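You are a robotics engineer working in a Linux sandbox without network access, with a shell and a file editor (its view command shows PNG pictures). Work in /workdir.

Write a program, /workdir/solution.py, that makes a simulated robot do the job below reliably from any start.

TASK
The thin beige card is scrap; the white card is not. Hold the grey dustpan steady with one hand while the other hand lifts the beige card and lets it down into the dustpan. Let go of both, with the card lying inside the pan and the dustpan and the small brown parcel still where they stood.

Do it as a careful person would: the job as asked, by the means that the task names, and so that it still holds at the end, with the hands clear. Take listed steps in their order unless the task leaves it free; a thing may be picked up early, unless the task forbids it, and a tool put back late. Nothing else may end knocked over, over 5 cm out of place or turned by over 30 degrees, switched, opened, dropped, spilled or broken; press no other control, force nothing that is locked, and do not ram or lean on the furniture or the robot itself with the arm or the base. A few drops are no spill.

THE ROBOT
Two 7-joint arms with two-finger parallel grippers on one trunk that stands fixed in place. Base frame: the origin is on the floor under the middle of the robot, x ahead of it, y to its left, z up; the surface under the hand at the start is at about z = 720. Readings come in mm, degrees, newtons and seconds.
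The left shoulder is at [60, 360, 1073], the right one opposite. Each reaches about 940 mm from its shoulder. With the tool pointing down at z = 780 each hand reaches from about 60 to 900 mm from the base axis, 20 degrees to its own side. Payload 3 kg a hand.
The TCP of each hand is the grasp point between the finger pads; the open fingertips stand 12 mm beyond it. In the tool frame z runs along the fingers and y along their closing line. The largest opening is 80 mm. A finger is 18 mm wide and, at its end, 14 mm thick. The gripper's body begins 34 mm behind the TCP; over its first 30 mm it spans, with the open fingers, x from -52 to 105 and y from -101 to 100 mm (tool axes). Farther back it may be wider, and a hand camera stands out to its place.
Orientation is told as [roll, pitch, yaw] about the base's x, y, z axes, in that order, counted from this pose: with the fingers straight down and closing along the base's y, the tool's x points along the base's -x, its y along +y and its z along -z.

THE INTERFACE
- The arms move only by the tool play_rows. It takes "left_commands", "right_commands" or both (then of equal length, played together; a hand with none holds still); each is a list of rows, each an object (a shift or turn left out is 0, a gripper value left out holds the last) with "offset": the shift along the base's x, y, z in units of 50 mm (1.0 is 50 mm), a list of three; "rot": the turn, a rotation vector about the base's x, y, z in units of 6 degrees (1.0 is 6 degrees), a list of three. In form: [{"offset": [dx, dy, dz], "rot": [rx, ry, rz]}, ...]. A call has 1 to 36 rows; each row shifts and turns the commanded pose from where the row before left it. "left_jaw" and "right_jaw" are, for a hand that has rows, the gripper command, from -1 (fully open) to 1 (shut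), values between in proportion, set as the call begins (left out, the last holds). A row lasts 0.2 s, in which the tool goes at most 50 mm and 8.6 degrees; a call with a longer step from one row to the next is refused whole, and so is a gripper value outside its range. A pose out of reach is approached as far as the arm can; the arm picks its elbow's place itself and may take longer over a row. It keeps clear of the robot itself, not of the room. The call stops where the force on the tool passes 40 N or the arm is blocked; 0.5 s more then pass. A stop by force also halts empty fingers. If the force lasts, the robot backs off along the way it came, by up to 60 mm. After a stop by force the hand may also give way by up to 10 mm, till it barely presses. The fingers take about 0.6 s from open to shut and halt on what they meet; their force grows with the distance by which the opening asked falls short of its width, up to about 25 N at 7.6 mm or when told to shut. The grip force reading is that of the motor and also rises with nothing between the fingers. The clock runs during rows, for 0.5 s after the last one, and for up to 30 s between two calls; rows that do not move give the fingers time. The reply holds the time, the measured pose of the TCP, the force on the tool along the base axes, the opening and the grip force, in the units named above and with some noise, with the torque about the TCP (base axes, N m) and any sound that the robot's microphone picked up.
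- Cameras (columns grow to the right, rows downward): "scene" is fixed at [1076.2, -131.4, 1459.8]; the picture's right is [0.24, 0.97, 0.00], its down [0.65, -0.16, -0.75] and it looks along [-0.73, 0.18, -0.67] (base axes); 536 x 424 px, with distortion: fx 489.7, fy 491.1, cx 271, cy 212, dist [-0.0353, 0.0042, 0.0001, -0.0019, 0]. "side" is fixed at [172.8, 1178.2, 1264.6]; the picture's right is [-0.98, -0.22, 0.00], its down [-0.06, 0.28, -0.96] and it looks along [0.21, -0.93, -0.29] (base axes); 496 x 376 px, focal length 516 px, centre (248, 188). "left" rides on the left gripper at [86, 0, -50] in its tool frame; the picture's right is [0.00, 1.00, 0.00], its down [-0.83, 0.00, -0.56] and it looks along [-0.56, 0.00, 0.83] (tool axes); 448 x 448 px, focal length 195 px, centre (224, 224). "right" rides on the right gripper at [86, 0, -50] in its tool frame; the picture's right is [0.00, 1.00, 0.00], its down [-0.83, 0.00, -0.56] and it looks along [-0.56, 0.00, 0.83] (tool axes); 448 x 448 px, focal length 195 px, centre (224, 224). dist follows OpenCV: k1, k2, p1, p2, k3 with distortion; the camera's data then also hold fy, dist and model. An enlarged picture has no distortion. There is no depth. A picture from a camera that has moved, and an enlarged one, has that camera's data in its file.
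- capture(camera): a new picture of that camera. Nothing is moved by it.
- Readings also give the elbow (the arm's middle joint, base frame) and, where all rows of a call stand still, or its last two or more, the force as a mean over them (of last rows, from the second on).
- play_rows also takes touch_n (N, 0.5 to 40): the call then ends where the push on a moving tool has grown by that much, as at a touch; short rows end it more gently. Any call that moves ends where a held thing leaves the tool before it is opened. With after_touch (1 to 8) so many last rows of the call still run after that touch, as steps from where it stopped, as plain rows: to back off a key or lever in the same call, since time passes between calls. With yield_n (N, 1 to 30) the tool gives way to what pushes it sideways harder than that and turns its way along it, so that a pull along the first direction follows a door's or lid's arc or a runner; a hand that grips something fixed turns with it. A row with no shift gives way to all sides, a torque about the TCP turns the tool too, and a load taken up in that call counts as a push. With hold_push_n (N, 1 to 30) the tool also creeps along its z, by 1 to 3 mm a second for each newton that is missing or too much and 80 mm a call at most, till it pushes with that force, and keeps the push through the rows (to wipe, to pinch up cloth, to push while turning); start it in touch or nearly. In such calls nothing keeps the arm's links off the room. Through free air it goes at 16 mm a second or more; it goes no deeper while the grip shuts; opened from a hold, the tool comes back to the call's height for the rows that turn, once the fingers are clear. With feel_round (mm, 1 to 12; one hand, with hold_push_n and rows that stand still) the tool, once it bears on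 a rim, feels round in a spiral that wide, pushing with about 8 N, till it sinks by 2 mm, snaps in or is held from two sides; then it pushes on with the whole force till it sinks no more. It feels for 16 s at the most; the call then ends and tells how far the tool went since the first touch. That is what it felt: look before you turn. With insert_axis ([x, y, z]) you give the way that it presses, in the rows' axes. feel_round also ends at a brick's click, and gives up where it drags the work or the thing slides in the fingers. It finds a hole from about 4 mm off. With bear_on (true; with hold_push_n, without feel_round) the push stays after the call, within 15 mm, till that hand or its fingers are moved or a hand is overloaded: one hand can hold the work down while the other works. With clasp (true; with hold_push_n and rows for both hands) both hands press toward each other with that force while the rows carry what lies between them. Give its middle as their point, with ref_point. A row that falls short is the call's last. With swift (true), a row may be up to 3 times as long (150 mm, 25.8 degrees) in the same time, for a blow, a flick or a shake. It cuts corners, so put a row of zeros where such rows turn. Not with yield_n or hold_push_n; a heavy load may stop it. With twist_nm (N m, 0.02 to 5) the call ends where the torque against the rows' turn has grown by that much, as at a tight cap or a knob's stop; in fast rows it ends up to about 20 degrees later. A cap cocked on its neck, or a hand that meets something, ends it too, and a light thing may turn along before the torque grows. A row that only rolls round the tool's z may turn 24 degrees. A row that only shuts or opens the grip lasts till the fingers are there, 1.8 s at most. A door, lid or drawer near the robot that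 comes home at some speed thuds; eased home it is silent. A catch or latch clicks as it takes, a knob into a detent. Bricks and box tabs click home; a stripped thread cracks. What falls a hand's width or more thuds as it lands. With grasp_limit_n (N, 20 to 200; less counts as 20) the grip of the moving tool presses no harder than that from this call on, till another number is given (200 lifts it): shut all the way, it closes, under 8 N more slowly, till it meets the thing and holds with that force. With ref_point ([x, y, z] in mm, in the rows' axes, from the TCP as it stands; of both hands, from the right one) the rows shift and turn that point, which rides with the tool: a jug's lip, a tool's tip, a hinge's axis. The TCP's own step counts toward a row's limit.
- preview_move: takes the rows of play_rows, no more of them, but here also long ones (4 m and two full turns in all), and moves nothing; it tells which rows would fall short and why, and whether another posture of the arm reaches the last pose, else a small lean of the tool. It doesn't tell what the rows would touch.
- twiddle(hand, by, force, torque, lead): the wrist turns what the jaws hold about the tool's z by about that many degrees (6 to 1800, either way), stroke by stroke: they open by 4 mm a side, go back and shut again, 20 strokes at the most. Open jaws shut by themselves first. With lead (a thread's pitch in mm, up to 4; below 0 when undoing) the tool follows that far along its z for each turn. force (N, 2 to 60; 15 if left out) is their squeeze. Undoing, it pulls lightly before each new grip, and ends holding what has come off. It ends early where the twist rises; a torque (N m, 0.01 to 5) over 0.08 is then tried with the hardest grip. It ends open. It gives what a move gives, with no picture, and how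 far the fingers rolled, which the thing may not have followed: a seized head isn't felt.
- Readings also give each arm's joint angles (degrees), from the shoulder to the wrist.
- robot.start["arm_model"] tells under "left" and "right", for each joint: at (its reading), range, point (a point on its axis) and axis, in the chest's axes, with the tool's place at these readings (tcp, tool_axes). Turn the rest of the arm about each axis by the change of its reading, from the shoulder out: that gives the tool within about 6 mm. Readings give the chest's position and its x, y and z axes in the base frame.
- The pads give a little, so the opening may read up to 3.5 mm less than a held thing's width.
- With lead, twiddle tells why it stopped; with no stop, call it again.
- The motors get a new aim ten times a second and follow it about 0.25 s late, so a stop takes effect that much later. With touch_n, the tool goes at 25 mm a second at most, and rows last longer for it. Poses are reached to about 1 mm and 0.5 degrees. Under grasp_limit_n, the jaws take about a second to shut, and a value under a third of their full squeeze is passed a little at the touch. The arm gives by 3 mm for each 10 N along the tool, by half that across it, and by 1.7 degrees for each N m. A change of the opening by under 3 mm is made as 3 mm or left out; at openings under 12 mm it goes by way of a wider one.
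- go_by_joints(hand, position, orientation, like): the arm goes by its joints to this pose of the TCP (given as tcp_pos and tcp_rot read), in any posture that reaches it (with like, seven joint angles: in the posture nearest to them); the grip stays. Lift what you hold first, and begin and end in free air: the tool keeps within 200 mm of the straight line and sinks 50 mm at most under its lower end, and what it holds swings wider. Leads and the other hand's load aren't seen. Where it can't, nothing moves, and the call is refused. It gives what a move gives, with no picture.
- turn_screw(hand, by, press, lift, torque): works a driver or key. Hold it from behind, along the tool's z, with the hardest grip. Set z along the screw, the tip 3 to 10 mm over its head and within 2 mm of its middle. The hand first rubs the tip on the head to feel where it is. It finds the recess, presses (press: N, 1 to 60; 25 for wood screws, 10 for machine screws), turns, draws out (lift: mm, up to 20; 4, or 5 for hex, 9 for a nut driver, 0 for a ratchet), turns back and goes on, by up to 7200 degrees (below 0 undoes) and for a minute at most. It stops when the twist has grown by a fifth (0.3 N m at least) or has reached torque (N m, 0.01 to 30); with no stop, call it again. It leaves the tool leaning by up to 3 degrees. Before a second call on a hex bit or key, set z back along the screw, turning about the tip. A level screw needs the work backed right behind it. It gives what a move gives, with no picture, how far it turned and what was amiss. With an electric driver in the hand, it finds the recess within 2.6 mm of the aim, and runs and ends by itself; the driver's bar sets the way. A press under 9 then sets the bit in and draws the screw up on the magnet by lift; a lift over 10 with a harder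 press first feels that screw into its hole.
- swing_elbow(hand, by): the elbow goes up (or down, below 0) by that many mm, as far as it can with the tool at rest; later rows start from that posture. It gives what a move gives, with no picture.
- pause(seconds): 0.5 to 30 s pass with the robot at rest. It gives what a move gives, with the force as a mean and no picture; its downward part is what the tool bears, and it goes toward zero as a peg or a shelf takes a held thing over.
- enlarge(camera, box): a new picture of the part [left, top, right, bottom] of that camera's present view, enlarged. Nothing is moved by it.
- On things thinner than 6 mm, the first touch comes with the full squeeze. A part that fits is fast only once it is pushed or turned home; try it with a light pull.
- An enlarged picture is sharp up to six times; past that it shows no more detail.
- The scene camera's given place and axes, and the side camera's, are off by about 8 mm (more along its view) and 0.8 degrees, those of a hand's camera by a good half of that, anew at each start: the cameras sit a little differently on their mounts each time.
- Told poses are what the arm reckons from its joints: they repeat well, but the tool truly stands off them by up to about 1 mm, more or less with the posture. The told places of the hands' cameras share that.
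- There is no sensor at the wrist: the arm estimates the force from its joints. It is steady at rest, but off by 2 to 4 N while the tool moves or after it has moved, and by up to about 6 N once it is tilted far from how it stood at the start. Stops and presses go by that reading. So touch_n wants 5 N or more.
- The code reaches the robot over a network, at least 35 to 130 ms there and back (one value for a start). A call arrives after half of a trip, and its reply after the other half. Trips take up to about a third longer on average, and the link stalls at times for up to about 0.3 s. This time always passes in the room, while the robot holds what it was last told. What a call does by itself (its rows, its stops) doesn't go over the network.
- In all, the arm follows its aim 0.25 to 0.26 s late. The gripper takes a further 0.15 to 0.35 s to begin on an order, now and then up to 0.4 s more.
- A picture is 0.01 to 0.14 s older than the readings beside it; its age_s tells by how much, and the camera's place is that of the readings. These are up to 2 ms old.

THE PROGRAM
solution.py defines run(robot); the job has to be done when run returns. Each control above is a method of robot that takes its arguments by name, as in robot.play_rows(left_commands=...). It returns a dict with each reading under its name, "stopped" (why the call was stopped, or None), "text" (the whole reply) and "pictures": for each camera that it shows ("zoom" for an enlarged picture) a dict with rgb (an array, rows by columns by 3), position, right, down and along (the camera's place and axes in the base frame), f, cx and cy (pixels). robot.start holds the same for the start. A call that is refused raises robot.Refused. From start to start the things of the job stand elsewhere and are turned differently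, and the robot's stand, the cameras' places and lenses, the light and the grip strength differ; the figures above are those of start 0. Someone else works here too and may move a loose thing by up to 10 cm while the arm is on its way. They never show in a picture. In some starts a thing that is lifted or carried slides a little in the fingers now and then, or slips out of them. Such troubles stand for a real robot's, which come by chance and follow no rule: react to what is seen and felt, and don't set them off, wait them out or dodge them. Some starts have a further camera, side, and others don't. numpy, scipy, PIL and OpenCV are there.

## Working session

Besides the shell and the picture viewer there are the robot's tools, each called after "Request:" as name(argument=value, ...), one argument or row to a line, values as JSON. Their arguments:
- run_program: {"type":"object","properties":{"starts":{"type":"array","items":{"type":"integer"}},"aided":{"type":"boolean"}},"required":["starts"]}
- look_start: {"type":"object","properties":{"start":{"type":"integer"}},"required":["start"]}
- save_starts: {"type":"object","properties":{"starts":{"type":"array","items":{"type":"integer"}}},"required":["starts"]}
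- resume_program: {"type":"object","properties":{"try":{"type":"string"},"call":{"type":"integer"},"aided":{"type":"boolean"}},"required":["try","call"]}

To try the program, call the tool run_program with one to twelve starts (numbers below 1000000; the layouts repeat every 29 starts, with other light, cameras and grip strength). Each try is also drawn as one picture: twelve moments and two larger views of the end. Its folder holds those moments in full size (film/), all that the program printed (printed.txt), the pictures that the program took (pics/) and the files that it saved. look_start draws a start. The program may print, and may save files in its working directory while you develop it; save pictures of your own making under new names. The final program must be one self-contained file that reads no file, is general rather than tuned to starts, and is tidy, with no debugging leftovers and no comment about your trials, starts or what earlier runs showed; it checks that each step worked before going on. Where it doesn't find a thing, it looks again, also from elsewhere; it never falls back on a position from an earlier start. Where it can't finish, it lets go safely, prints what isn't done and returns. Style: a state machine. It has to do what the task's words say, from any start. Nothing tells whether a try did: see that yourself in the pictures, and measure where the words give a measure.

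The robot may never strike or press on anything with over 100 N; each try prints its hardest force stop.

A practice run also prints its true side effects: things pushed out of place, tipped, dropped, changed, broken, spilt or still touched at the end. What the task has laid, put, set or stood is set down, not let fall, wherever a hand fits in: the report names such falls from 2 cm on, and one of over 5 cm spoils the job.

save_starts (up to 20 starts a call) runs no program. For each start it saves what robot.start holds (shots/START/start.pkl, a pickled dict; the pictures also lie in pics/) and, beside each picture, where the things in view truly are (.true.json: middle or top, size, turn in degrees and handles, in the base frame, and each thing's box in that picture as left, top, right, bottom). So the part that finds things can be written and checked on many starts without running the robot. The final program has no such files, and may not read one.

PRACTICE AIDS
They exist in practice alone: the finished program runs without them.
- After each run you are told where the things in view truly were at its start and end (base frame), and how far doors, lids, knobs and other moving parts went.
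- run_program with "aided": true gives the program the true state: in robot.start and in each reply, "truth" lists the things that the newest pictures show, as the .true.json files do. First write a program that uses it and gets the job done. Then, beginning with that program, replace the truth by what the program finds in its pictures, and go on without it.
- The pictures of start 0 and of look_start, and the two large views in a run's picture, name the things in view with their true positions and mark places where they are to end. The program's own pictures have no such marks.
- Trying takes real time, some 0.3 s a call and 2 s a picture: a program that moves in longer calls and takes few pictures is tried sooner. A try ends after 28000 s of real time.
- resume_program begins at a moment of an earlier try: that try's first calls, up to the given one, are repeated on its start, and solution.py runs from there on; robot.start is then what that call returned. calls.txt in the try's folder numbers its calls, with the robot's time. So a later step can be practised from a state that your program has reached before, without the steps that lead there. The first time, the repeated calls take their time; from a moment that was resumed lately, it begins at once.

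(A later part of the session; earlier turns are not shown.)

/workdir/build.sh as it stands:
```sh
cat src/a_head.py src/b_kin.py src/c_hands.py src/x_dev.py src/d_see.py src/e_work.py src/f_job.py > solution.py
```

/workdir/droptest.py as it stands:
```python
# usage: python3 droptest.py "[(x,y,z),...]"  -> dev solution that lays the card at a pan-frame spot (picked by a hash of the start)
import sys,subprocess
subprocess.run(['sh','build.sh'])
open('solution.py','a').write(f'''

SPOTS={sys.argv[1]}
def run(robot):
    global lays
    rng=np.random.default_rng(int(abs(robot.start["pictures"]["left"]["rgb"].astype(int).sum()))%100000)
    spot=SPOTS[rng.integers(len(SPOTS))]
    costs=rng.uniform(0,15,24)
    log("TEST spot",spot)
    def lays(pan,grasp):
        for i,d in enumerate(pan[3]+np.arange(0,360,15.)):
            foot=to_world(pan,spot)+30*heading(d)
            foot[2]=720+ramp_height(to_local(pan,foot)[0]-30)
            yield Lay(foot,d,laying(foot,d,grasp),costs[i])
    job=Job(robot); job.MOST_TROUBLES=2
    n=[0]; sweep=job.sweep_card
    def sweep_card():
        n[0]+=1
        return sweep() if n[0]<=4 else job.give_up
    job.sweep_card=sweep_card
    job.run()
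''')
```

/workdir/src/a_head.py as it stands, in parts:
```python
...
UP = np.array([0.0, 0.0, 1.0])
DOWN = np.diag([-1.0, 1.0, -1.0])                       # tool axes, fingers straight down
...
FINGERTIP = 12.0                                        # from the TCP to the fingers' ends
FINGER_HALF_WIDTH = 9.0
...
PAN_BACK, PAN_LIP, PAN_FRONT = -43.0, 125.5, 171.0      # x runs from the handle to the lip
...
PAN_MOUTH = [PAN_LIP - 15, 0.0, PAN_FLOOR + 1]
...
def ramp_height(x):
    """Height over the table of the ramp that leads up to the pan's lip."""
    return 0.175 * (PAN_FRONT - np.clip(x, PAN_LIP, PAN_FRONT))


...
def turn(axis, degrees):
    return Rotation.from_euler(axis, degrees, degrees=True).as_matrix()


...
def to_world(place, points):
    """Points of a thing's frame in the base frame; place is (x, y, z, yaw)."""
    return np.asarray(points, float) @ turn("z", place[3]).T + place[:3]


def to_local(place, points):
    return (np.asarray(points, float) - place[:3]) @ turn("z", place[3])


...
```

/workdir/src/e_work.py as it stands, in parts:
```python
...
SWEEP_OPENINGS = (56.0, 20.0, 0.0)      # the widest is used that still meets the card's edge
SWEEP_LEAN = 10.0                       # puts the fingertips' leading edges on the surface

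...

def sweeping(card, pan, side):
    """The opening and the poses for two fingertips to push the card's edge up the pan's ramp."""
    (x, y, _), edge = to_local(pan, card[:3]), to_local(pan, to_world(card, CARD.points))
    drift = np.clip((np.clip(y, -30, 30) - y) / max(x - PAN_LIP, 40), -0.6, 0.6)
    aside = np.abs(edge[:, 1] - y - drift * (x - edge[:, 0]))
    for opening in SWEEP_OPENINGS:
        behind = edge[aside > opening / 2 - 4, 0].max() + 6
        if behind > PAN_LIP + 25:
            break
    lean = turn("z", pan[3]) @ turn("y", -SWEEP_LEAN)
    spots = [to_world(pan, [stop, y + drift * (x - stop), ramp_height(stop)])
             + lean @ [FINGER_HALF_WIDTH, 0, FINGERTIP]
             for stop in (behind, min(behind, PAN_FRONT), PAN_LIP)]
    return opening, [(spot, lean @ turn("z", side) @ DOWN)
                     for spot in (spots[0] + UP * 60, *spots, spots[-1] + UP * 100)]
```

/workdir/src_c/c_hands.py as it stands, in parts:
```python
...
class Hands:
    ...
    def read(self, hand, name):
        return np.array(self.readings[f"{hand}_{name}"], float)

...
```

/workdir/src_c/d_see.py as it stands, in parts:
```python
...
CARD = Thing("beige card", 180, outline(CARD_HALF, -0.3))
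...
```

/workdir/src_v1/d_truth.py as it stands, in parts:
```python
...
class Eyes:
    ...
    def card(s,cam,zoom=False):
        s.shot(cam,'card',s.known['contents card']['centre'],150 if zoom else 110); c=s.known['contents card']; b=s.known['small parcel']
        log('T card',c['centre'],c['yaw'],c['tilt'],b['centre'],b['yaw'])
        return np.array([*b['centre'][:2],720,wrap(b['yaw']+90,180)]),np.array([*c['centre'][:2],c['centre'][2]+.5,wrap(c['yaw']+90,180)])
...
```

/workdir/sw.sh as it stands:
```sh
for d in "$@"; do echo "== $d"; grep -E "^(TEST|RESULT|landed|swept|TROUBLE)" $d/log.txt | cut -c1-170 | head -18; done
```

```bash
cd /workdir && sh sw.sh runs/042_*
```

```text
== runs/042_start204
TEST spot (190, 50, 0)
RESULT margin -133.3 [434.5 -82.6 724.  -14.6] [196.7  38.6   4. ] -93 lead 135.0
landed 56.0 [268.5  46.5  13.4] [0.  0.1 0.4] [-1.8  0.2  1.7]
swept None [132.2  29.5  20.4] [ 0.5 -0.1 -0.9]
RESULT margin -27.2 [ 417.7 -191.8  724.   -23.1] [86.3 33.8  4. ] -102 lead 20.0
landed 20.0 [164.3  40.6  15.7] [0.3 0.2 0.3] [-1.6  1.3  2.1]
swept None [132.   36.7  21.9] [ 0.8 -0.4  0.6]
RESULT margin -4.5 [ 418.8 -211.5  724.   -15.8] [67.2 29.   4. ] -95 lead 4.0
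== runs/042_start205
TEST spot (100, -65, 0)
RESULT margin -43.0 [ 491.5 -251.6  724.   -29.7] [ 98.3 -51.9   4. ] -130 lead 28.0
landed 56.0 [176.8 -91.1  13.5] [ 1.4 -0.6  1. ] [-1.2 -0.8  0.9]
swept stopped in row 20 (left hand): the force on the tool changed by as muc [159.9 -83.5  16.6] [11.8 30.1 -4.7]
RESULT margin -32.5 [ 491.3 -262.1  724.   -30.4] [ 88. -50.   4.] -130 lead 18.0
landed 56.0 [166.4 -85.7  15.4] [ 0.8 -0.6 -0.4] [0.5 0.8 3.4]
swept stopped in row 15 (left hand): the force on the tool changed by as muc [156.2 -82.7  16.2] [ 9.7 26.  -5.1]
RESULT margin -28.0 [ 491.5 -266.6  724.   -30.7] [ 83.5 -49.4   4. ] -131 lead 14.0
landed 56.0 [161.9 -84.1  16.2] [ 0.5  0.6 -1. ] [-0.1 -0.2  0.7]
swept stopped in row 15 (left hand): the force on the tool changed by as muc [151.6 -79.3  16.2] [ 6.2 20.7 -5.1]
RESULT margin -23.9 [ 490.6 -270.9  724.   -30.8] [ 79.4 -47.7   4. ] -131 lead 9.0
landed 20.0 [158.4 -79.6  16.8] [ 0.1 -0.1 -1.7] [-1.2 -0.1  2.7]
swept None [131.2 -69.2  19.6] [ 1.3 -0.9 -1.7]
RESULT margin 1.9 [ 491.1 -297.2  724.   -29.9] [ 53.5 -43.7   4. ] -130 lead -17.0
== runs/042_start209
TEST spot (175, -60, 0)
TROUBLE there is no clear way for the left hand
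TROUBLE there is no clear way for the left hand
TROUBLE there is no clear way for the left hand
== runs/042_start213
TEST spot (190, 50, 0)
TROUBLE the dustpan has moved
TROUBLE there is no clear way for the left hand
TROUBLE there is no clear way for the left hand
== runs/042_start217
TEST spot (140, 0, 0)
RESULT margin -97.9 [ 655.8 -266.   724.   -38.7] [161.6  -9.3   4. ] -29 lead 100.0
TROUBLE there is no clear way for the left hand
RESULT margin -95.5 [ 653.  -277.1  724.   -36.2] [160.7 -20.8   4. ] -26 lead 100.0
TROUBLE there is no clear way for the left hand
RESULT margin -95.9 [ 653.8 -276.8  724.   -35.6] [161.5 -20.3   4. ] -26 lead 102.0
TROUBLE there is no clear way for the left hand
== runs/042_start222
TEST spot (120, 60, 0)
RESULT margin -58.4 [ 402.7 -244.3  724.   -19.6] [115.3  59.2   4. ] -108 lead 47.0
landed 56.0 [194.9 102.8  13.4] [ 0.1 -0.4  0.1] [ 1.1  0.1 -0.3]
swept stopped in row 33 (left hand): the force on the tool changed by as muc [160.5  81.9  16.3] [-15.7  28.8  -5. ]
RESULT margin -31.1 [ 408.  -269.6  724.   -13.5] [90.3 52.9  4. ] -102 lead 24.0
landed 56.0 [165.9  92.4  15.5] [ 1.1 -0.8  0. ] [ 1.  -0.4  0.3]
swept stopped in row 14 (left hand): the force on the tool changed by as muc [155.4  85.2  16.5] [-11.2  23.5  -4.8]
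RESULT margin -25.1 [ 407.9 -274.9  724.   -12.1] [84.9 52.9  4. ] -100 lead 19.0
landed 56.0 [160.3  92.1  16.4] [ 1.4 -0.4 -0.7] [ 0.  -0.5  1.3]
swept stopped in row 14 (left hand): the force on the tool changed by as muc [150.4  84.9  16.6] [-8.2 18.4 -4.7]
RESULT margin -19.3 [ 408.4 -280.3  724.   -11.1] [79.6 52.2  4. ] -99 lead 14.0
landed 0.0 [156.6  91.1  17.1] [-0.1  0.7 -2.1] [-0.4 -1.   3.1]
swept None [132.7  77.7  19.3] [-0.   0.5 -2. ]
RESULT margin 0.1 [ 415.3 -295.6  724.    -3.4] [64.5 44.7  4. ] -91 lead 4.0
== runs/042_start225
TEST spot (140, 0, 0)
RESULT margin -69.3 [ 426.4 -278.9  724.    26.1] [124.8  -1.    4. ] -50 lead 55.0
landed 56.0 [192.7  -1.   13.4] [-0.4 -0.2  2. ] [-0.5  0.8  2.5]
swept None [132.7   1.5  24.1] [-2.3  1.   2.8]
RESULT margin -50.9 [ 413.6 -295.4  724.    19.5] [105.6   7.4   4. ] -56 lead 35.0
landed 56.0 [173.2   7.4  14.2] [ 0.5 -0.8  0.8] [1.6 1.6 2.4]
swept None [132.    8.8  23.5] [-1.4  0.1  2.2]
RESULT margin -30.6 [ 417.8 -317.3  724.    21.1] [85.5 -2.   4. ] -55 lead 15.0
landed 20.0 [165.6  -2.   15.5] [0.1 0.2 0.5] [0.7 1.8 2.2]
swept None [132.5  -0.8  22.9] [-1.2  0.5  1.6]
RESULT margin -12.1 [ 417.5 -336.4  724.    19.1] [66.9 -6.3  4. ] -57 lead -4.0
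== runs/042_start232
TEST spot (120, 60, 0)
RESULT margin -56.6 [ 557.5 -135.9  724.    58.2] [111.4  53.4   4. ] 56 lead 41.0
landed 56.0 [191.7  96.4  13.4] [-0.1 -0.8  0.4] [ 1.6 -0.5  1.5]
swept stopped in row 31 (left hand): the force on the tool changed by as muc [162.1  79.   16.4] [29.2 18.3 -4.9]
RESULT margin 9.4 [ 483.9 -171.1  724.    67.3] [36.6 20.8  4. ] 65 lead -34.0
```

```bash
cd /workdir && python3 - <<'EOF'
p='src/e_work.py'; s=open(p).read()
old=s[s.index("def sweeping("):]
new='''def sweeping(card, pan, side):
    """The opening and the poses for two fingertips to push the card's edge up the pan's ramp."""
    (x, y, _), edge = to_local(pan, card[:3]), to_local(pan, to_world(card, CARD.points))
    drift = np.clip((np.clip(y, -35, 35) - y) / max(x - PAN_MOUTH[0], 60), -0.5, 0.5)

    def lane(along):
        """Where the fingertips pass: behind the card's middle, but between the side walls."""
        room = SWEEP_LANE + 0.5 * np.maximum(0, along - PAN_FRONT - 5)
        return np.clip(y + drift * (x - along), -room, room)

    for opening in SWEEP_OPENINGS:
        behind = edge[np.abs(edge[:, 1] - lane(edge[:, 0])) > opening / 2 - 4, 0].max() + 6
        if behind > PAN_LIP + 25:
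            break
    lean = turn("z", pan[3]) @ turn("y", -SWEEP_LEAN)
    spots = [to_world(pan, [along, lane(along), ramp_height(along)])
             + lean @ [FINGER_HALF_WIDTH, 0, FINGERTIP]
             for along in (behind, min(behind, PAN_FRONT), PAN_LIP)]
    return opening, [(spot, lean @ turn("z", side) @ DOWN)
                     for spot in (spots[0] + UP * 60, *spots, spots[-1] + UP * 100)]
'''
s=s.replace(old,new)
s=s.replace('''SWEEP_LEAN =''','''SWEEP_LANE = 66.0                       # from the pan's middle line, at the most
SWEEP_LEAN =''')
open(p,'w').write(s)
EOF
python3 droptest.py "[(100,-65,0),(120,60,0),(150,60,0),(175,-60,0),(190,50,0),(195,-55,0)]"
```

```text
(no output)
```

Request:
run_program(
  starts=[205,222,225,287,299],
)

```text
start 205: the program ran to its end; ended at 276 s after 157 calls; force stops 0; side effects: none; picture: runs/043_start205/film.png
truly, at the start (base frame, mm): dustpan middle [458.0, -358.0, 752.0], turned 100.0 degrees; contents card middle [450.0, 194.0, 820.0], turned -90.0 degrees; small parcel middle [500.0, 200.0, 770.0], turned -90.0 degrees; sponge middle [660.0, -60.0, 736.0]; polythene sleeve middle [710.0, 100.0, 720.0], its own corners [[611.0, 165.0, 720.0], [619.0, 25.0, 720.0], [809.0, 35.0, 720.0], [801.0, 175.0, 720.0]], 100% lying open; red-ink marker pen middle [685.0, 248.0, 730.0], turned 168.0 degrees; marker cap middle [737.0, 237.0, 731.0], turned 168.0 degrees
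truly, at the end (base frame, mm): dustpan middle [457.0, -358.0, 752.0], turned 100.0 degrees; contents card middle [499.0, -290.0, 726.0], turned -112.0 degrees; small parcel middle [499.0, 200.0, 770.0], turned -90.0 degrees
truly, parts that move: third bench drawer slides from 0 (shut) to 320 (open) mm: 0 at the start, 0 to 0 on the way, 0 at the end; second bench drawer slides from 0 (shut) to 320 (open) mm: 0 at the start, 0 to 0 on the way, 0 at the end; ink pad lid turns from 0 (shut) to 175 (open) degrees: 170 at the start, 170 to 170 on the way, 170 at the end; postal scale tare button slides from 0 (shut) to 2 (open) mm: -0 at the start, -0 to -0 on the way, -0 at the end
Done.

start 222: the program ran to its end; ended at 283 s after 168 calls; force stops 0; side effects: none; picture: runs/043_start222/film.png
truly, at the start (base frame, mm): dustpan middle [459.0, -363.0, 752.0], turned 88.0 degrees; contents card middle [400.0, 244.0, 820.0], turned -90.0 degrees; small parcel middle [450.0, 250.0, 770.0], turned -90.0 degrees; sponge middle [610.0, -10.0, 736.0]
truly, at the end (base frame, mm): dustpan middle [458.0, -363.0, 752.0], turned 88.0 degrees; contents card middle [401.0, -301.0, 726.0], turned -112.0 degrees; small parcel middle [449.0, 249.0, 770.0], turned -90.0 degrees; red-ink marker pen middle [635.0, 298.0, 730.0], turned 168.0 degrees; polythene sleeve middle [660.0, 150.0, 720.0], its own corners [[561.0, 215.0, 720.0], [569.0, 75.0, 720.0], [759.0, 85.0, 720.0], [751.0, 225.0, 720.0]], 100% lying open; marker cap middle [687.0, 287.0, 731.0], turned 168.0 degrees; contents card middle [660.0, 400.0, 720.0], turned -104.0 degrees; sponge middle [610.0, -10.0, 736.0]
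truly, parts that move: cushion machine switch turns from -10 (shut) to 10 (open) degrees: -10 at the start, -10 to -10 on the way, -10 at the end; ink pad lid turns from 0 (shut) to 175 (open) degrees: 170 at the start, 170 to 170 on the way, 170 at the end
Done.

start 225: the program ran to its end; ended at 187 s after 89 calls; force stops 0; side effects: none; picture: runs/043_start225/film.png
truly, at the start (base frame, mm): dustpan middle [394.0, -401.0, 752.0], turned 76.0 degrees; contents card middle [350.0, 294.0, 820.0], turned -90.0 degrees; sponge middle [560.0, 40.0, 736.0]; cotton wick middle [835.0, -6.0, 783.0]; water pot middle [835.0, 4.0, 766.0], turned -90.0 degrees; polythene sleeve middle [610.0, 200.0, 720.0], its own corners [[511.0, 265.0, 720.0], [519.0, 125.0, 720.0], [709.0, 135.0, 720.0], [701.0, 275.0, 720.0]], 100% lying open; tape dispenser lever middle [880.0, -190.0, 888.0], turned to -0.0 degrees (shut 0.0, open 65.0); sealer timer dial middle [865.0, 125.0, 754.0], turned to 0.0 degrees (shut 0.0, open 120.0); gummed tape dispenser middle [914.0, -61.0, 775.0], turned -90.0 degrees; small parcel middle [400.0, 300.0, 770.0], turned -90.0 degrees; marker cap middle [637.0, 337.0, 731.0], turned 168.0 degrees; sealer arm middle [920.0, 272.0, 875.0], turned to -24.0 degrees (shut -24.0, open 0.0); red-ink marker pen middle [585.0, 348.0, 730.0], turned 168.0 degrees; gummed tape roll middle [967.0, -100.0, 789.0], turned 0.0 degrees; third bench drawer middle [467.0, -99.0, 589.0], slid to 0.0 (shut 0.0, open 320.0)
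truly, at the end (base frame, mm): dustpan middle [395.0, -402.0, 752.0], turned 76.0 degrees; contents card middle [389.0, -327.0, 726.0], turned 125.0 degrees; small parcel middle [400.0, 300.0, 770.0], turned -90.0 degrees; red-ink marker pen middle [585.0, 348.0, 730.0], turned 168.0 degrees; polythene sleeve middle [610.0, 200.0, 720.0], its own corners [[511.0, 265.0, 720.0], [519.0, 125.0, 720.0], [709.0, 135.0, 720.0], [701.0, 275.0, 720.0]], 100% lying open; marker cap middle [637.0, 337.0, 731.0], turned 168.0 degrees; sponge middle [560.0, 40.0, 736.0]; contents card middle [610.0, 450.0, 720.0], turned -104.0 degrees
truly, parts that move: tape dispenser lever turns from 0 (shut) to 65 (open) degrees: -0 at the start, -0 to -0 on the way, -0 at the end; sealer timer dial turns from 0 (shut) to 120 (open) degrees: 0 at the start, 0 to 0 on the way, 0 at the end; sealer arm turns from -24 (shut) to 0 (open) degrees: -24 at the start, -24 to -24 on the way, -24 at the end; third bench drawer slides from 0 (shut) to 320 (open) mm: 0 at the start, 0 to 0 on the way, 0 at the end; start button slides from 0 (shut) to 3 (open) mm: -0 at the start, -0 to -0 on the way, -0 at the end; cushion machine switch turns from -10 (shut) to 10 (open) degrees: -10 at the start, -10 to -10 on the way, -10 at the end
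Done.

start 287: the program ran to its end; ended at 149 s after 76 calls; force stops 0; side effects: none; picture: runs/043_start287/film.png
truly, at the start (base frame, mm): dustpan middle [430.0, -335.0, 752.0], turned 80.0 degrees; contents card middle [400.0, 194.0, 820.0], turned -90.0 degrees; small parcel middle [450.0, 200.0, 770.0], turned -90.0 degrees; sponge middle [610.0, -60.0, 736.0]; polythene sleeve middle [660.0, 100.0, 720.0], its own corners [[561.0, 165.0, 720.0], [569.0, 25.0, 720.0], [759.0, 35.0, 720.0], [751.0, 175.0, 720.0]], 100% lying open; red-ink marker pen middle [635.0, 248.0, 730.0], turned 168.0 degrees; marker cap middle [687.0, 237.0, 731.0], turned 168.0 degrees
truly, at the end (base frame, mm): dustpan middle [430.0, -335.0, 752.0], turned 81.0 degrees; contents card middle [469.0, -253.0, 726.0], turned 176.0 degrees; small parcel middle [450.0, 200.0, 770.0], turned -90.0 degrees; red-ink marker pen middle [635.0, 248.0, 730.0], turned 168.0 degrees; marker cap middle [687.0, 237.0, 731.0], turned 168.0 degrees; contents card middle [660.0, 350.0, 720.0], turned -104.0 degrees; polythene sleeve middle [660.0, 100.0, 720.0], its own corners [[561.0, 165.0, 720.0], [569.0, 25.0, 720.0], [759.0, 35.0, 720.0], [751.0, 175.0, 720.0]], 100% lying open
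truly, parts that move: cushion machine switch turns from -10 (shut) to 10 (open) degrees: -10 at the start, -10 to -10 on the way, -10 at the end; tape dispenser lever turns from 0 (shut) to 65 (open) degrees: -0 at the start, -0 to -0 on the way, -0 at the end; sealer timer dial turns from 0 (shut) to 120 (open) degrees: 0 at the start, 0 to 0 on the way, 0 at the end
Done.

start 299: the program ran to its end; ended at 155 s after 76 calls; force stops 0; side effects: none; picture: runs/043_start299/film.png
truly, at the start (base frame, mm): dustpan middle [380.0, -388.0, 752.0], turned 111.0 degrees; contents card middle [350.0, 294.0, 820.0], turned -90.0 degrees; sponge middle [560.0, 40.0, 736.0]; polythene sleeve middle [610.0, 200.0, 720.0], its own corners [[512.0, 265.0, 720.0], [519.0, 125.0, 720.0], [709.0, 135.0, 720.0], [701.0, 275.0, 720.0]], 100% lying open; small parcel middle [400.0, 300.0, 770.0], turned -90.0 degrees; cotton wick middle [835.0, -7.0, 783.0]; water pot middle [835.0, 4.0, 766.0], turned -90.0 degrees
truly, at the end (base frame, mm): dustpan middle [382.0, -387.0, 752.0], turned 111.0 degrees; contents card middle [366.0, -297.0, 726.0], turned -155.0 degrees; small parcel middle [400.0, 300.0, 770.0], turned -90.0 degrees; red-ink marker pen middle [585.0, 348.0, 730.0], turned 168.0 degrees; polythene sleeve middle [610.0, 200.0, 720.0], its own corners [[512.0, 265.0, 720.0], [519.0, 125.0, 720.0], [709.0, 135.0, 720.0], [701.0, 275.0, 720.0]], 100% lying open; marker cap middle [637.0, 337.0, 731.0], turned 168.0 degrees; sponge middle [560.0, 40.0, 736.0]; contents card middle [610.0, 450.0, 720.0], turned -104.0 degrees
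truly, parts that move: cushion machine switch turns from -10 (shut) to 10 (open) degrees: -10 at the start, -10 to -10 on the way, -10 at the end; start button slides from 0 (shut) to 3 (open) mm: -0 at the start, -0 to -0 on the way, -0 at the end
Done.
```

```bash
cd /workdir && sh sw.sh runs/043_*
```

```text
== runs/043_start205
TEST spot (100, -65, 0)
RESULT margin -44.6 [ 495.6 -249.6  724.   -18.9] [ 99.4 -56.4   4. ] -119 lead 29.0
landed 56.0 [162.8 -66.   16. ] [ 0.4 -0.1  0.8] [ 0.4 -1.3  1.4]
swept None [133.6 -65.2  22.7] [-0.8  1.2  1.4]
RESULT margin -32.4 [ 493.2 -262.4  724.   -22.6] [ 87.2 -51.9   4. ] -122 lead 16.0
landed 20.0 [167.6 -66.   15.2] [-0.   0.1  0.7] [-0.6  0.4  0.8]
swept None [132.4 -62.2  22.6] [-0.5  0.   1.3]
RESULT margin -5.1 [ 497.7 -289.3  724.   -22.4] [ 59.9 -51.7   4. ] -122 lead -11.0
== runs/043_start222
TEST spot (120, 60, 0)
RESULT margin -58.4 [ 409.2 -245.5  724.   -22.5] [114.6  52.3   4. ] -110 lead 45.0
landed 56.0 [186.6  67.9  13.4] [ 0.4 -0.   0.3] [ 0.3 -2.1 -0.3]
swept None [133.   53.9  21. ] [ 1.5  0.7 -0.3]
RESULT margin -20.9 [ 399.2 -283.4  724.   -25.7] [76.4 60.9  4. ] -114 lead 6.0
landed 0.0 [156.8  66.   17. ] [-0.4 -0.5  0.5] [1.  0.2 0.6]
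swept None [132.3  67.4  22.5] [-1.4  0.1  1.2]
RESULT margin -3.1 [ 400.8 -300.4  724.   -21.9] [59.4 58.8  4. ] -110 lead -10.0
== runs/043_start225
TEST spot (150, 60, 0)
RESULT margin -106.4 [ 380.  -229.2  724.    24.2] [161.6  56.1   4. ] -52 lead 91.0
landed 56.0 [226.8  76.7  13.4] [0.1 0.1 1.8] [0.8 0.7 2.1]
swept None [128.6  45.6  21.4] [-3.  -3.   0.1]
RESULT margin -41.4 [ 390.  -297.8  724.    28.8] [97.5 29.7  4. ] -47 lead 28.0
landed 56.0 [167.9  29.7  15.1] [ 0.3 -0.1  0.4] [0.1 0.9 2.1]
swept None [131.6  28.5  20.8] [ 1.  -1.  -0.5]
RESULT margin -20.7 [ 394.9 -320.4  724.    29.2] [76.8 19.4  4. ] -47 lead 7.0
landed 0.0 [155.   19.4  17.4] [ 1.  -0.4  0.3] [-0.4  1.2  2.3]
swept None [132.4  18.4  21.2] [ 1.  -0.1 -0.1]
RESULT margin -9.8 [ 388.3 -328.1  724.    35.1] [67.7 24.   4. ] -41 lead 0.0
== runs/043_start287
TEST spot (175, -60, 0)
RESULT margin -109.6 [ 517.5 -162.3  724.   -86.2] [185.  -58.2   4. ] -167 lead 135.0
landed 56.0 [246.6 -75.2  13.4] [ 0.1 -0.5  0.3] [ 1.4 -0.2  0.6]
swept None [132.5 -39.8  21.3] [ 0.1  0.2 -0. ]
RESULT margin -4.7 [ 468.8 -253.9  724.    86.7] [ 86.7 -24.9   4. ] 6 lead 43.0
== runs/043_start299
TEST spot (175, -60, 0)
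RESULT margin -109.9 [ 372.9 -191.9  724.   -56.5] [185.7 -60.8   4. ] -167 lead 136.0
landed 56.0 [246.9 -79.5  13.4] [-0.3 -0.1  0.2] [-0.1  1.   0.4]
swept None [131.8 -35.8  21.7] [-3.9 -2.   0.4]
RESULT margin -5.2 [ 366.3 -297.4  724.   -65.6] [ 89.5 -17.2   4. ] -176 lead 48.0
```

```bash
cd /workdir && python3 final.py && cp solution.py final_d.py && md5sum solution.py && diff final_c.py final_d.py
```

```text
unused local candidates score
1279 lines
01fdb6ebf3e2f7815b61284b00c76f7a  solution.py
27c27
< PAN_MIDDLE = [(PAN_BACK + PAN_LIP) / 2, 0.0, PAN_FLOOR + 1]     # of its floor
---
> PAN_MOUTH = [PAN_LIP - 15, 0.0, PAN_FLOOR + 1]
35a36,40
> def ramp_height(x):
>     """Height over the table of the ramp that leads up to the pan's lip."""
>     return 0.175 * (PAN_FRONT - np.clip(x, PAN_LIP, PAN_FRONT))
> 
> 
791a797,799
> SWEEP_OPENINGS = (56.0, 20.0, 0.0)      # the widest is used that still meets the card's edge
> SWEEP_LANE = 66.0                       # from the pan's middle line, at the most
> SWEEP_LEAN = 10.0                       # puts the fingertips' leading edges on the surface
929a938,961
> 
> 
> def sweeping(card, pan, side):
>     """The opening and the poses for two fingertips to push the card's edge up the pan's ramp."""
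>     (x, y, _), edge = to_local(pan, card[:3]), to_local(pan, to_world(card, CARD.points))
>     drift = np.clip((np.clip(y, -35, 35) - y) / max(x - PAN_MOUTH[0], 60), -0.5, 0.5)
> 
>     def lane(along):
>         """Where the fingertips pass: behind the card's middle, but between the side walls."""
>         room = SWEEP_LANE + 0.5 * np.maximum(0, along - PAN_FRONT - 5)
>         return np.clip(y + drift * (x - along), -room, room)
> 
>     for opening in SWEEP_OPENINGS:
>         behind = edge[np.abs(edge[:, 1] - lane(edge[:, 0])) > opening / 2 - 4, 0].max() + 6
>         if behind > PAN_LIP + 25:
>             break
>     lean = turn("z", pan[3]) @ turn("y", -SWEEP_LEAN)
>     spots = [to_world(pan, [along, lane(along), ramp_height(along)])
>              + lean @ [FINGER_HALF_WIDTH, 0, FINGERTIP]
>              for along in (behind, min(behind, PAN_FRONT), PAN_LIP)]
>     return opening, [(spot, lean @ turn("z", side) @ DOWN)
>                      for spot in (spots[0] + UP * 60, *spots, spots[-1] + UP * 100)]
> 
> 
936a969
>     MOST_SWEEPS = 4
944a978
>         self.sweeps = 0
1072,1073c1106,1107
<             if self.lifted and self.sees_card_in_pan():
<                 return self.let_go
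---
>             if self.lifted and (state := self.look_into_pan()):
>                 return state
1168c1202
<         return self.let_go if self.sees_card_in_pan() else self.seek_card
---
>         return self.look_into_pan() or self.seek_card
1170,1176c1204,1231
<     def sees_card_in_pan(self):
<         card = self.eyes.find("left", CARD, to_world(self.pan, PAN_MIDDLE))
<         if card is None or floor_margin(self.pan, to_world(card, rectangle(CARD_HALF)),
<                                         PAN_FRONT) < -5:
<             return False
<         self.card, self.laid = card, True
<         return True
---
>     def look_into_pan(self):
>         """The next state for a card that is seen in the pan or partly up its ramp, or None."""
>         card = self.eyes.find("left", CARD, to_world(self.pan, PAN_MOUTH))
>         if card is None:
>             return None
>         corners = to_world(card, rectangle(CARD_HALF))
>         self.card = card
>         self.laid = (floor_margin(self.pan, corners, PAN_FRONT) > -5
>                      and floor_margin(self.pan, [card[:3]]) > 15)
>         juts_out = to_local(self.pan, corners)[:, 0].max() > PAN_LIP + 15
>         on_ramp = any(floor_margin(self.pan, [corner], PAN_FRONT - 12) > 0 for corner in corners)
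>         if juts_out and on_ramp and self.sweeps < self.MOST_SWEEPS:
>             return self.sweep_card
>         return self.let_go if self.laid else None
> 
>     def sweep_card(self):
>         """Push a card that has slipped on to the ramp in by its edge, without pressing on it."""
>         hands = self.hands
>         openings, works = zip(*(sweeping(self.card, self.pan, side) for side in (0, 180)))
>         over, (start, rotation), *path, _ = works[
>             hands.travel("left", works, self.blocks(), opening=openings[0])]
>         self.sweeps, self.laid, self.way_out["left"] = self.sweeps + 1, False, [over]
>         hands.reach("left", [(start + UP * 3, rotation)], stride=5.0, touch_n=8.0)
>         hands.move("left", [(start - UP * 3, rotation)], stride=0.4, touch_n=5.0)
>         hands.play("left", rows_between((start, rotation), path, 1.5, 1.0), touch_n=15.0)
>         self.way_out["left"] = [(hands.pose("left")[0] + UP * 100, rotation)]
>         self.back_out("left")
>         return self.look_into_pan() or self.seek_card
```

Request:
run_program(
  starts=[285,302,208,221],
)

```text
start 285: the program ran to its end; ended at 127 s after 67 calls; force stops 0; side effects: none; picture: runs/044_start285/film.png
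truly, at the start (base frame, mm): dustpan middle [385.0, -291.0, 752.0], turned 71.0 degrees; contents card middle [350.0, 244.0, 820.0], turned -90.0 degrees; sponge middle [560.0, -10.0, 736.0]; small parcel middle [400.0, 250.0, 770.0], turned -90.0 degrees; polythene sleeve middle [610.0, 150.0, 720.0], its own corners [[511.0, 215.0, 720.0], [519.0, 75.0, 720.0], [709.0, 85.0, 720.0], [701.0, 225.0, 720.0]], 100% lying open; red-ink marker pen middle [585.0, 298.0, 730.0], turned 168.0 degrees; marker cap middle [637.0, 287.0, 731.0], turned 168.0 degrees; cushion machine switch middle [845.0, -420.0, 844.0], turned to -10.0 degrees (shut -10.0, open 10.0); cotton wick middle [835.0, -56.0, 783.0]; tape dispenser lever middle [880.0, -240.0, 888.0], turned to -0.0 degrees (shut 0.0, open 65.0); water pot middle [835.0, -46.0, 766.0], turned -90.0 degrees
truly, at the end (base frame, mm): dustpan middle [385.0, -291.0, 752.0], turned 71.0 degrees; contents card middle [384.0, -264.0, 724.0], turned 157.0 degrees; small parcel middle [400.0, 250.0, 770.0], turned -90.0 degrees; red-ink marker pen middle [585.0, 298.0, 730.0], turned 168.0 degrees; marker cap middle [637.0, 287.0, 731.0], turned 168.0 degrees; polythene sleeve middle [610.0, 150.0, 720.0], its own corners [[511.0, 215.0, 720.0], [519.0, 75.0, 720.0], [709.0, 85.0, 720.0], [701.0, 225.0, 720.0]], 100% lying open; contents card middle [610.0, 400.0, 720.0], turned -104.0 degrees; sponge middle [560.0, -10.0, 736.0]
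truly, parts that move: cushion machine switch turns from -10 (shut) to 10 (open) degrees: -10 at the start, -10 to -10 on the way, -10 at the end; tape dispenser lever turns from 0 (shut) to 65 (open) degrees: -0 at the start, -0 to -0 on the way, -0 at the end; third bench drawer slides from 0 (shut) to 320 (open) mm: 0 at the start, 0 to 0 on the way, 0 at the end; second bench drawer slides from 0 (shut) to 320 (open) mm: 0 at the start, 0 to 0 on the way, 0 at the end
Done.

start 302: the program ran to its end; ended at 123 s after 67 calls; force stops 0; side effects: none; picture: runs/044_start302/film.png
truly, at the start (base frame, mm): dustpan middle [496.0, -272.0, 752.0], turned 86.0 degrees; contents card middle [450.0, 244.0, 820.0], turned -90.0 degrees; small parcel middle [500.0, 250.0, 770.0], turned -90.0 degrees; red-ink marker pen middle [685.0, 298.0, 730.0], turned 168.0 degrees; polythene sleeve middle [710.0, 150.0, 720.0], its own corners [[612.0, 215.0, 720.0], [619.0, 75.0, 720.0], [809.0, 85.0, 720.0], [801.0, 225.0, 720.0]], 100% lying open; sponge middle [660.0, -10.0, 736.0]; marker cap middle [737.0, 287.0, 731.0], turned 168.0 degrees
truly, at the end (base frame, mm): dustpan middle [494.0, -272.0, 752.0], turned 86.0 degrees; contents card middle [497.0, -227.0, 724.0], turned 175.0 degrees; small parcel middle [500.0, 250.0, 770.0], turned -90.0 degrees; red-ink marker pen middle [685.0, 298.0, 730.0], turned 168.0 degrees; polythene sleeve middle [710.0, 150.0, 720.0], its own corners [[612.0, 215.0, 720.0], [619.0, 75.0, 720.0], [809.0, 85.0, 720.0], [801.0, 225.0, 720.0]], 100% lying open; marker cap middle [737.0, 287.0, 731.0], turned 168.0 degrees
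truly, parts that move: start button slides from 0 (shut) to 3 (open) mm: -0 at the start, -0 to -0 on the way, -0 at the end
Done.

start 208: the program ran to its end; ended at 126 s after 67 calls; force stops 0; side effects: none; picture: runs/044_start208/film.png
truly, at the start (base frame, mm): dustpan middle [384.0, -327.0, 752.0], turned 73.0 degrees; contents card middle [350.0, 194.0, 820.0], turned -90.0 degrees; small parcel middle [400.0, 200.0, 770.0], turned -90.0 degrees; sponge middle [560.0, -60.0, 736.0]; cushion machine switch middle [845.0, -470.0, 844.0], turned to -10.0 degrees (shut -10.0, open 10.0); polythene sleeve middle [610.0, 100.0, 720.0], its own corners [[511.0, 165.0, 720.0], [519.0, 25.0, 720.0], [709.0, 35.0, 720.0], [701.0, 175.0, 720.0]], 100% lying open; start button middle [845.0, -610.0, 843.0], slid to -0.0 (shut 0.0, open 3.0)
truly, at the end (base frame, mm): dustpan middle [384.0, -327.0, 752.0], turned 73.0 degrees; contents card middle [386.0, -279.0, 724.0], turned 159.0 degrees; small parcel middle [400.0, 200.0, 770.0], turned -90.0 degrees; red-ink marker pen middle [585.0, 248.0, 730.0], turned 168.0 degrees; marker cap middle [637.0, 237.0, 731.0], turned 168.0 degrees; contents card middle [610.0, 350.0, 720.0], turned -104.0 degrees; polythene sleeve middle [610.0, 100.0, 720.0], its own corners [[511.0, 165.0, 720.0], [519.0, 25.0, 720.0], [709.0, 35.0, 720.0], [701.0, 175.0, 720.0]], 100% lying open; ink pad middle [575.0, 490.0, 726.0], turned -90.0 degrees
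truly, parts that move: cushion machine switch turns from -10 (shut) to 10 (open) degrees: -10 at the start, -10 to -10 on the way, -10 at the end; start button slides from 0 (shut) to 3 (open) mm: -0 at the start, -0 to -0 on the way, -0 at the end
Done.

start 221: the program ran to its end; ended at 118 s after 67 calls; force stops 0; side effects: none; picture: runs/044_start221/film.png
truly, at the start (base frame, mm): dustpan middle [453.0, -165.0, 752.0], turned 83.0 degrees; contents card middle [450.0, 194.0, 820.0], turned -90.0 degrees; small parcel middle [500.0, 200.0, 770.0], turned -90.0 degrees; sponge middle [660.0, -60.0, 736.0]; red-ink marker pen middle [685.0, 248.0, 730.0], turned 168.0 degrees; marker cap middle [737.0, 237.0, 731.0], turned 168.0 degrees; polythene sleeve middle [710.0, 100.0, 720.0], its own corners [[612.0, 165.0, 720.0], [619.0, 25.0, 720.0], [809.0, 35.0, 720.0], [801.0, 175.0, 720.0]], 100% lying open
truly, at the end (base frame, mm): dustpan middle [454.0, -165.0, 752.0], turned 83.0 degrees; contents card middle [436.0, -132.0, 724.0], turned 172.0 degrees; small parcel middle [500.0, 200.0, 770.0], turned -90.0 degrees; red-ink marker pen middle [685.0, 248.0, 730.0], turned 168.0 degrees; marker cap middle [737.0, 237.0, 731.0], turned 168.0 degrees; contents card middle [710.0, 350.0, 720.0], turned -104.0 degrees; polythene sleeve middle [710.0, 100.0, 720.0], its own corners [[612.0, 165.0, 720.0], [619.0, 25.0, 720.0], [809.0, 35.0, 720.0], [801.0, 175.0, 720.0]], 100% lying open
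truly, parts that move: third bench drawer slides from 0 (shut) to 320 (open) mm: 0 at the start, 0 to 0 on the way, 0 at the end; fourth bench drawer slides from 0 (shut) to 320 (open) mm: 0 at the start, 0 to 0 on the way, 0 at the end; second bench drawer slides from 0 (shut) to 320 (open) mm: 0 at the start, 0 to 0 on the way, 0 at the end
Done.
```

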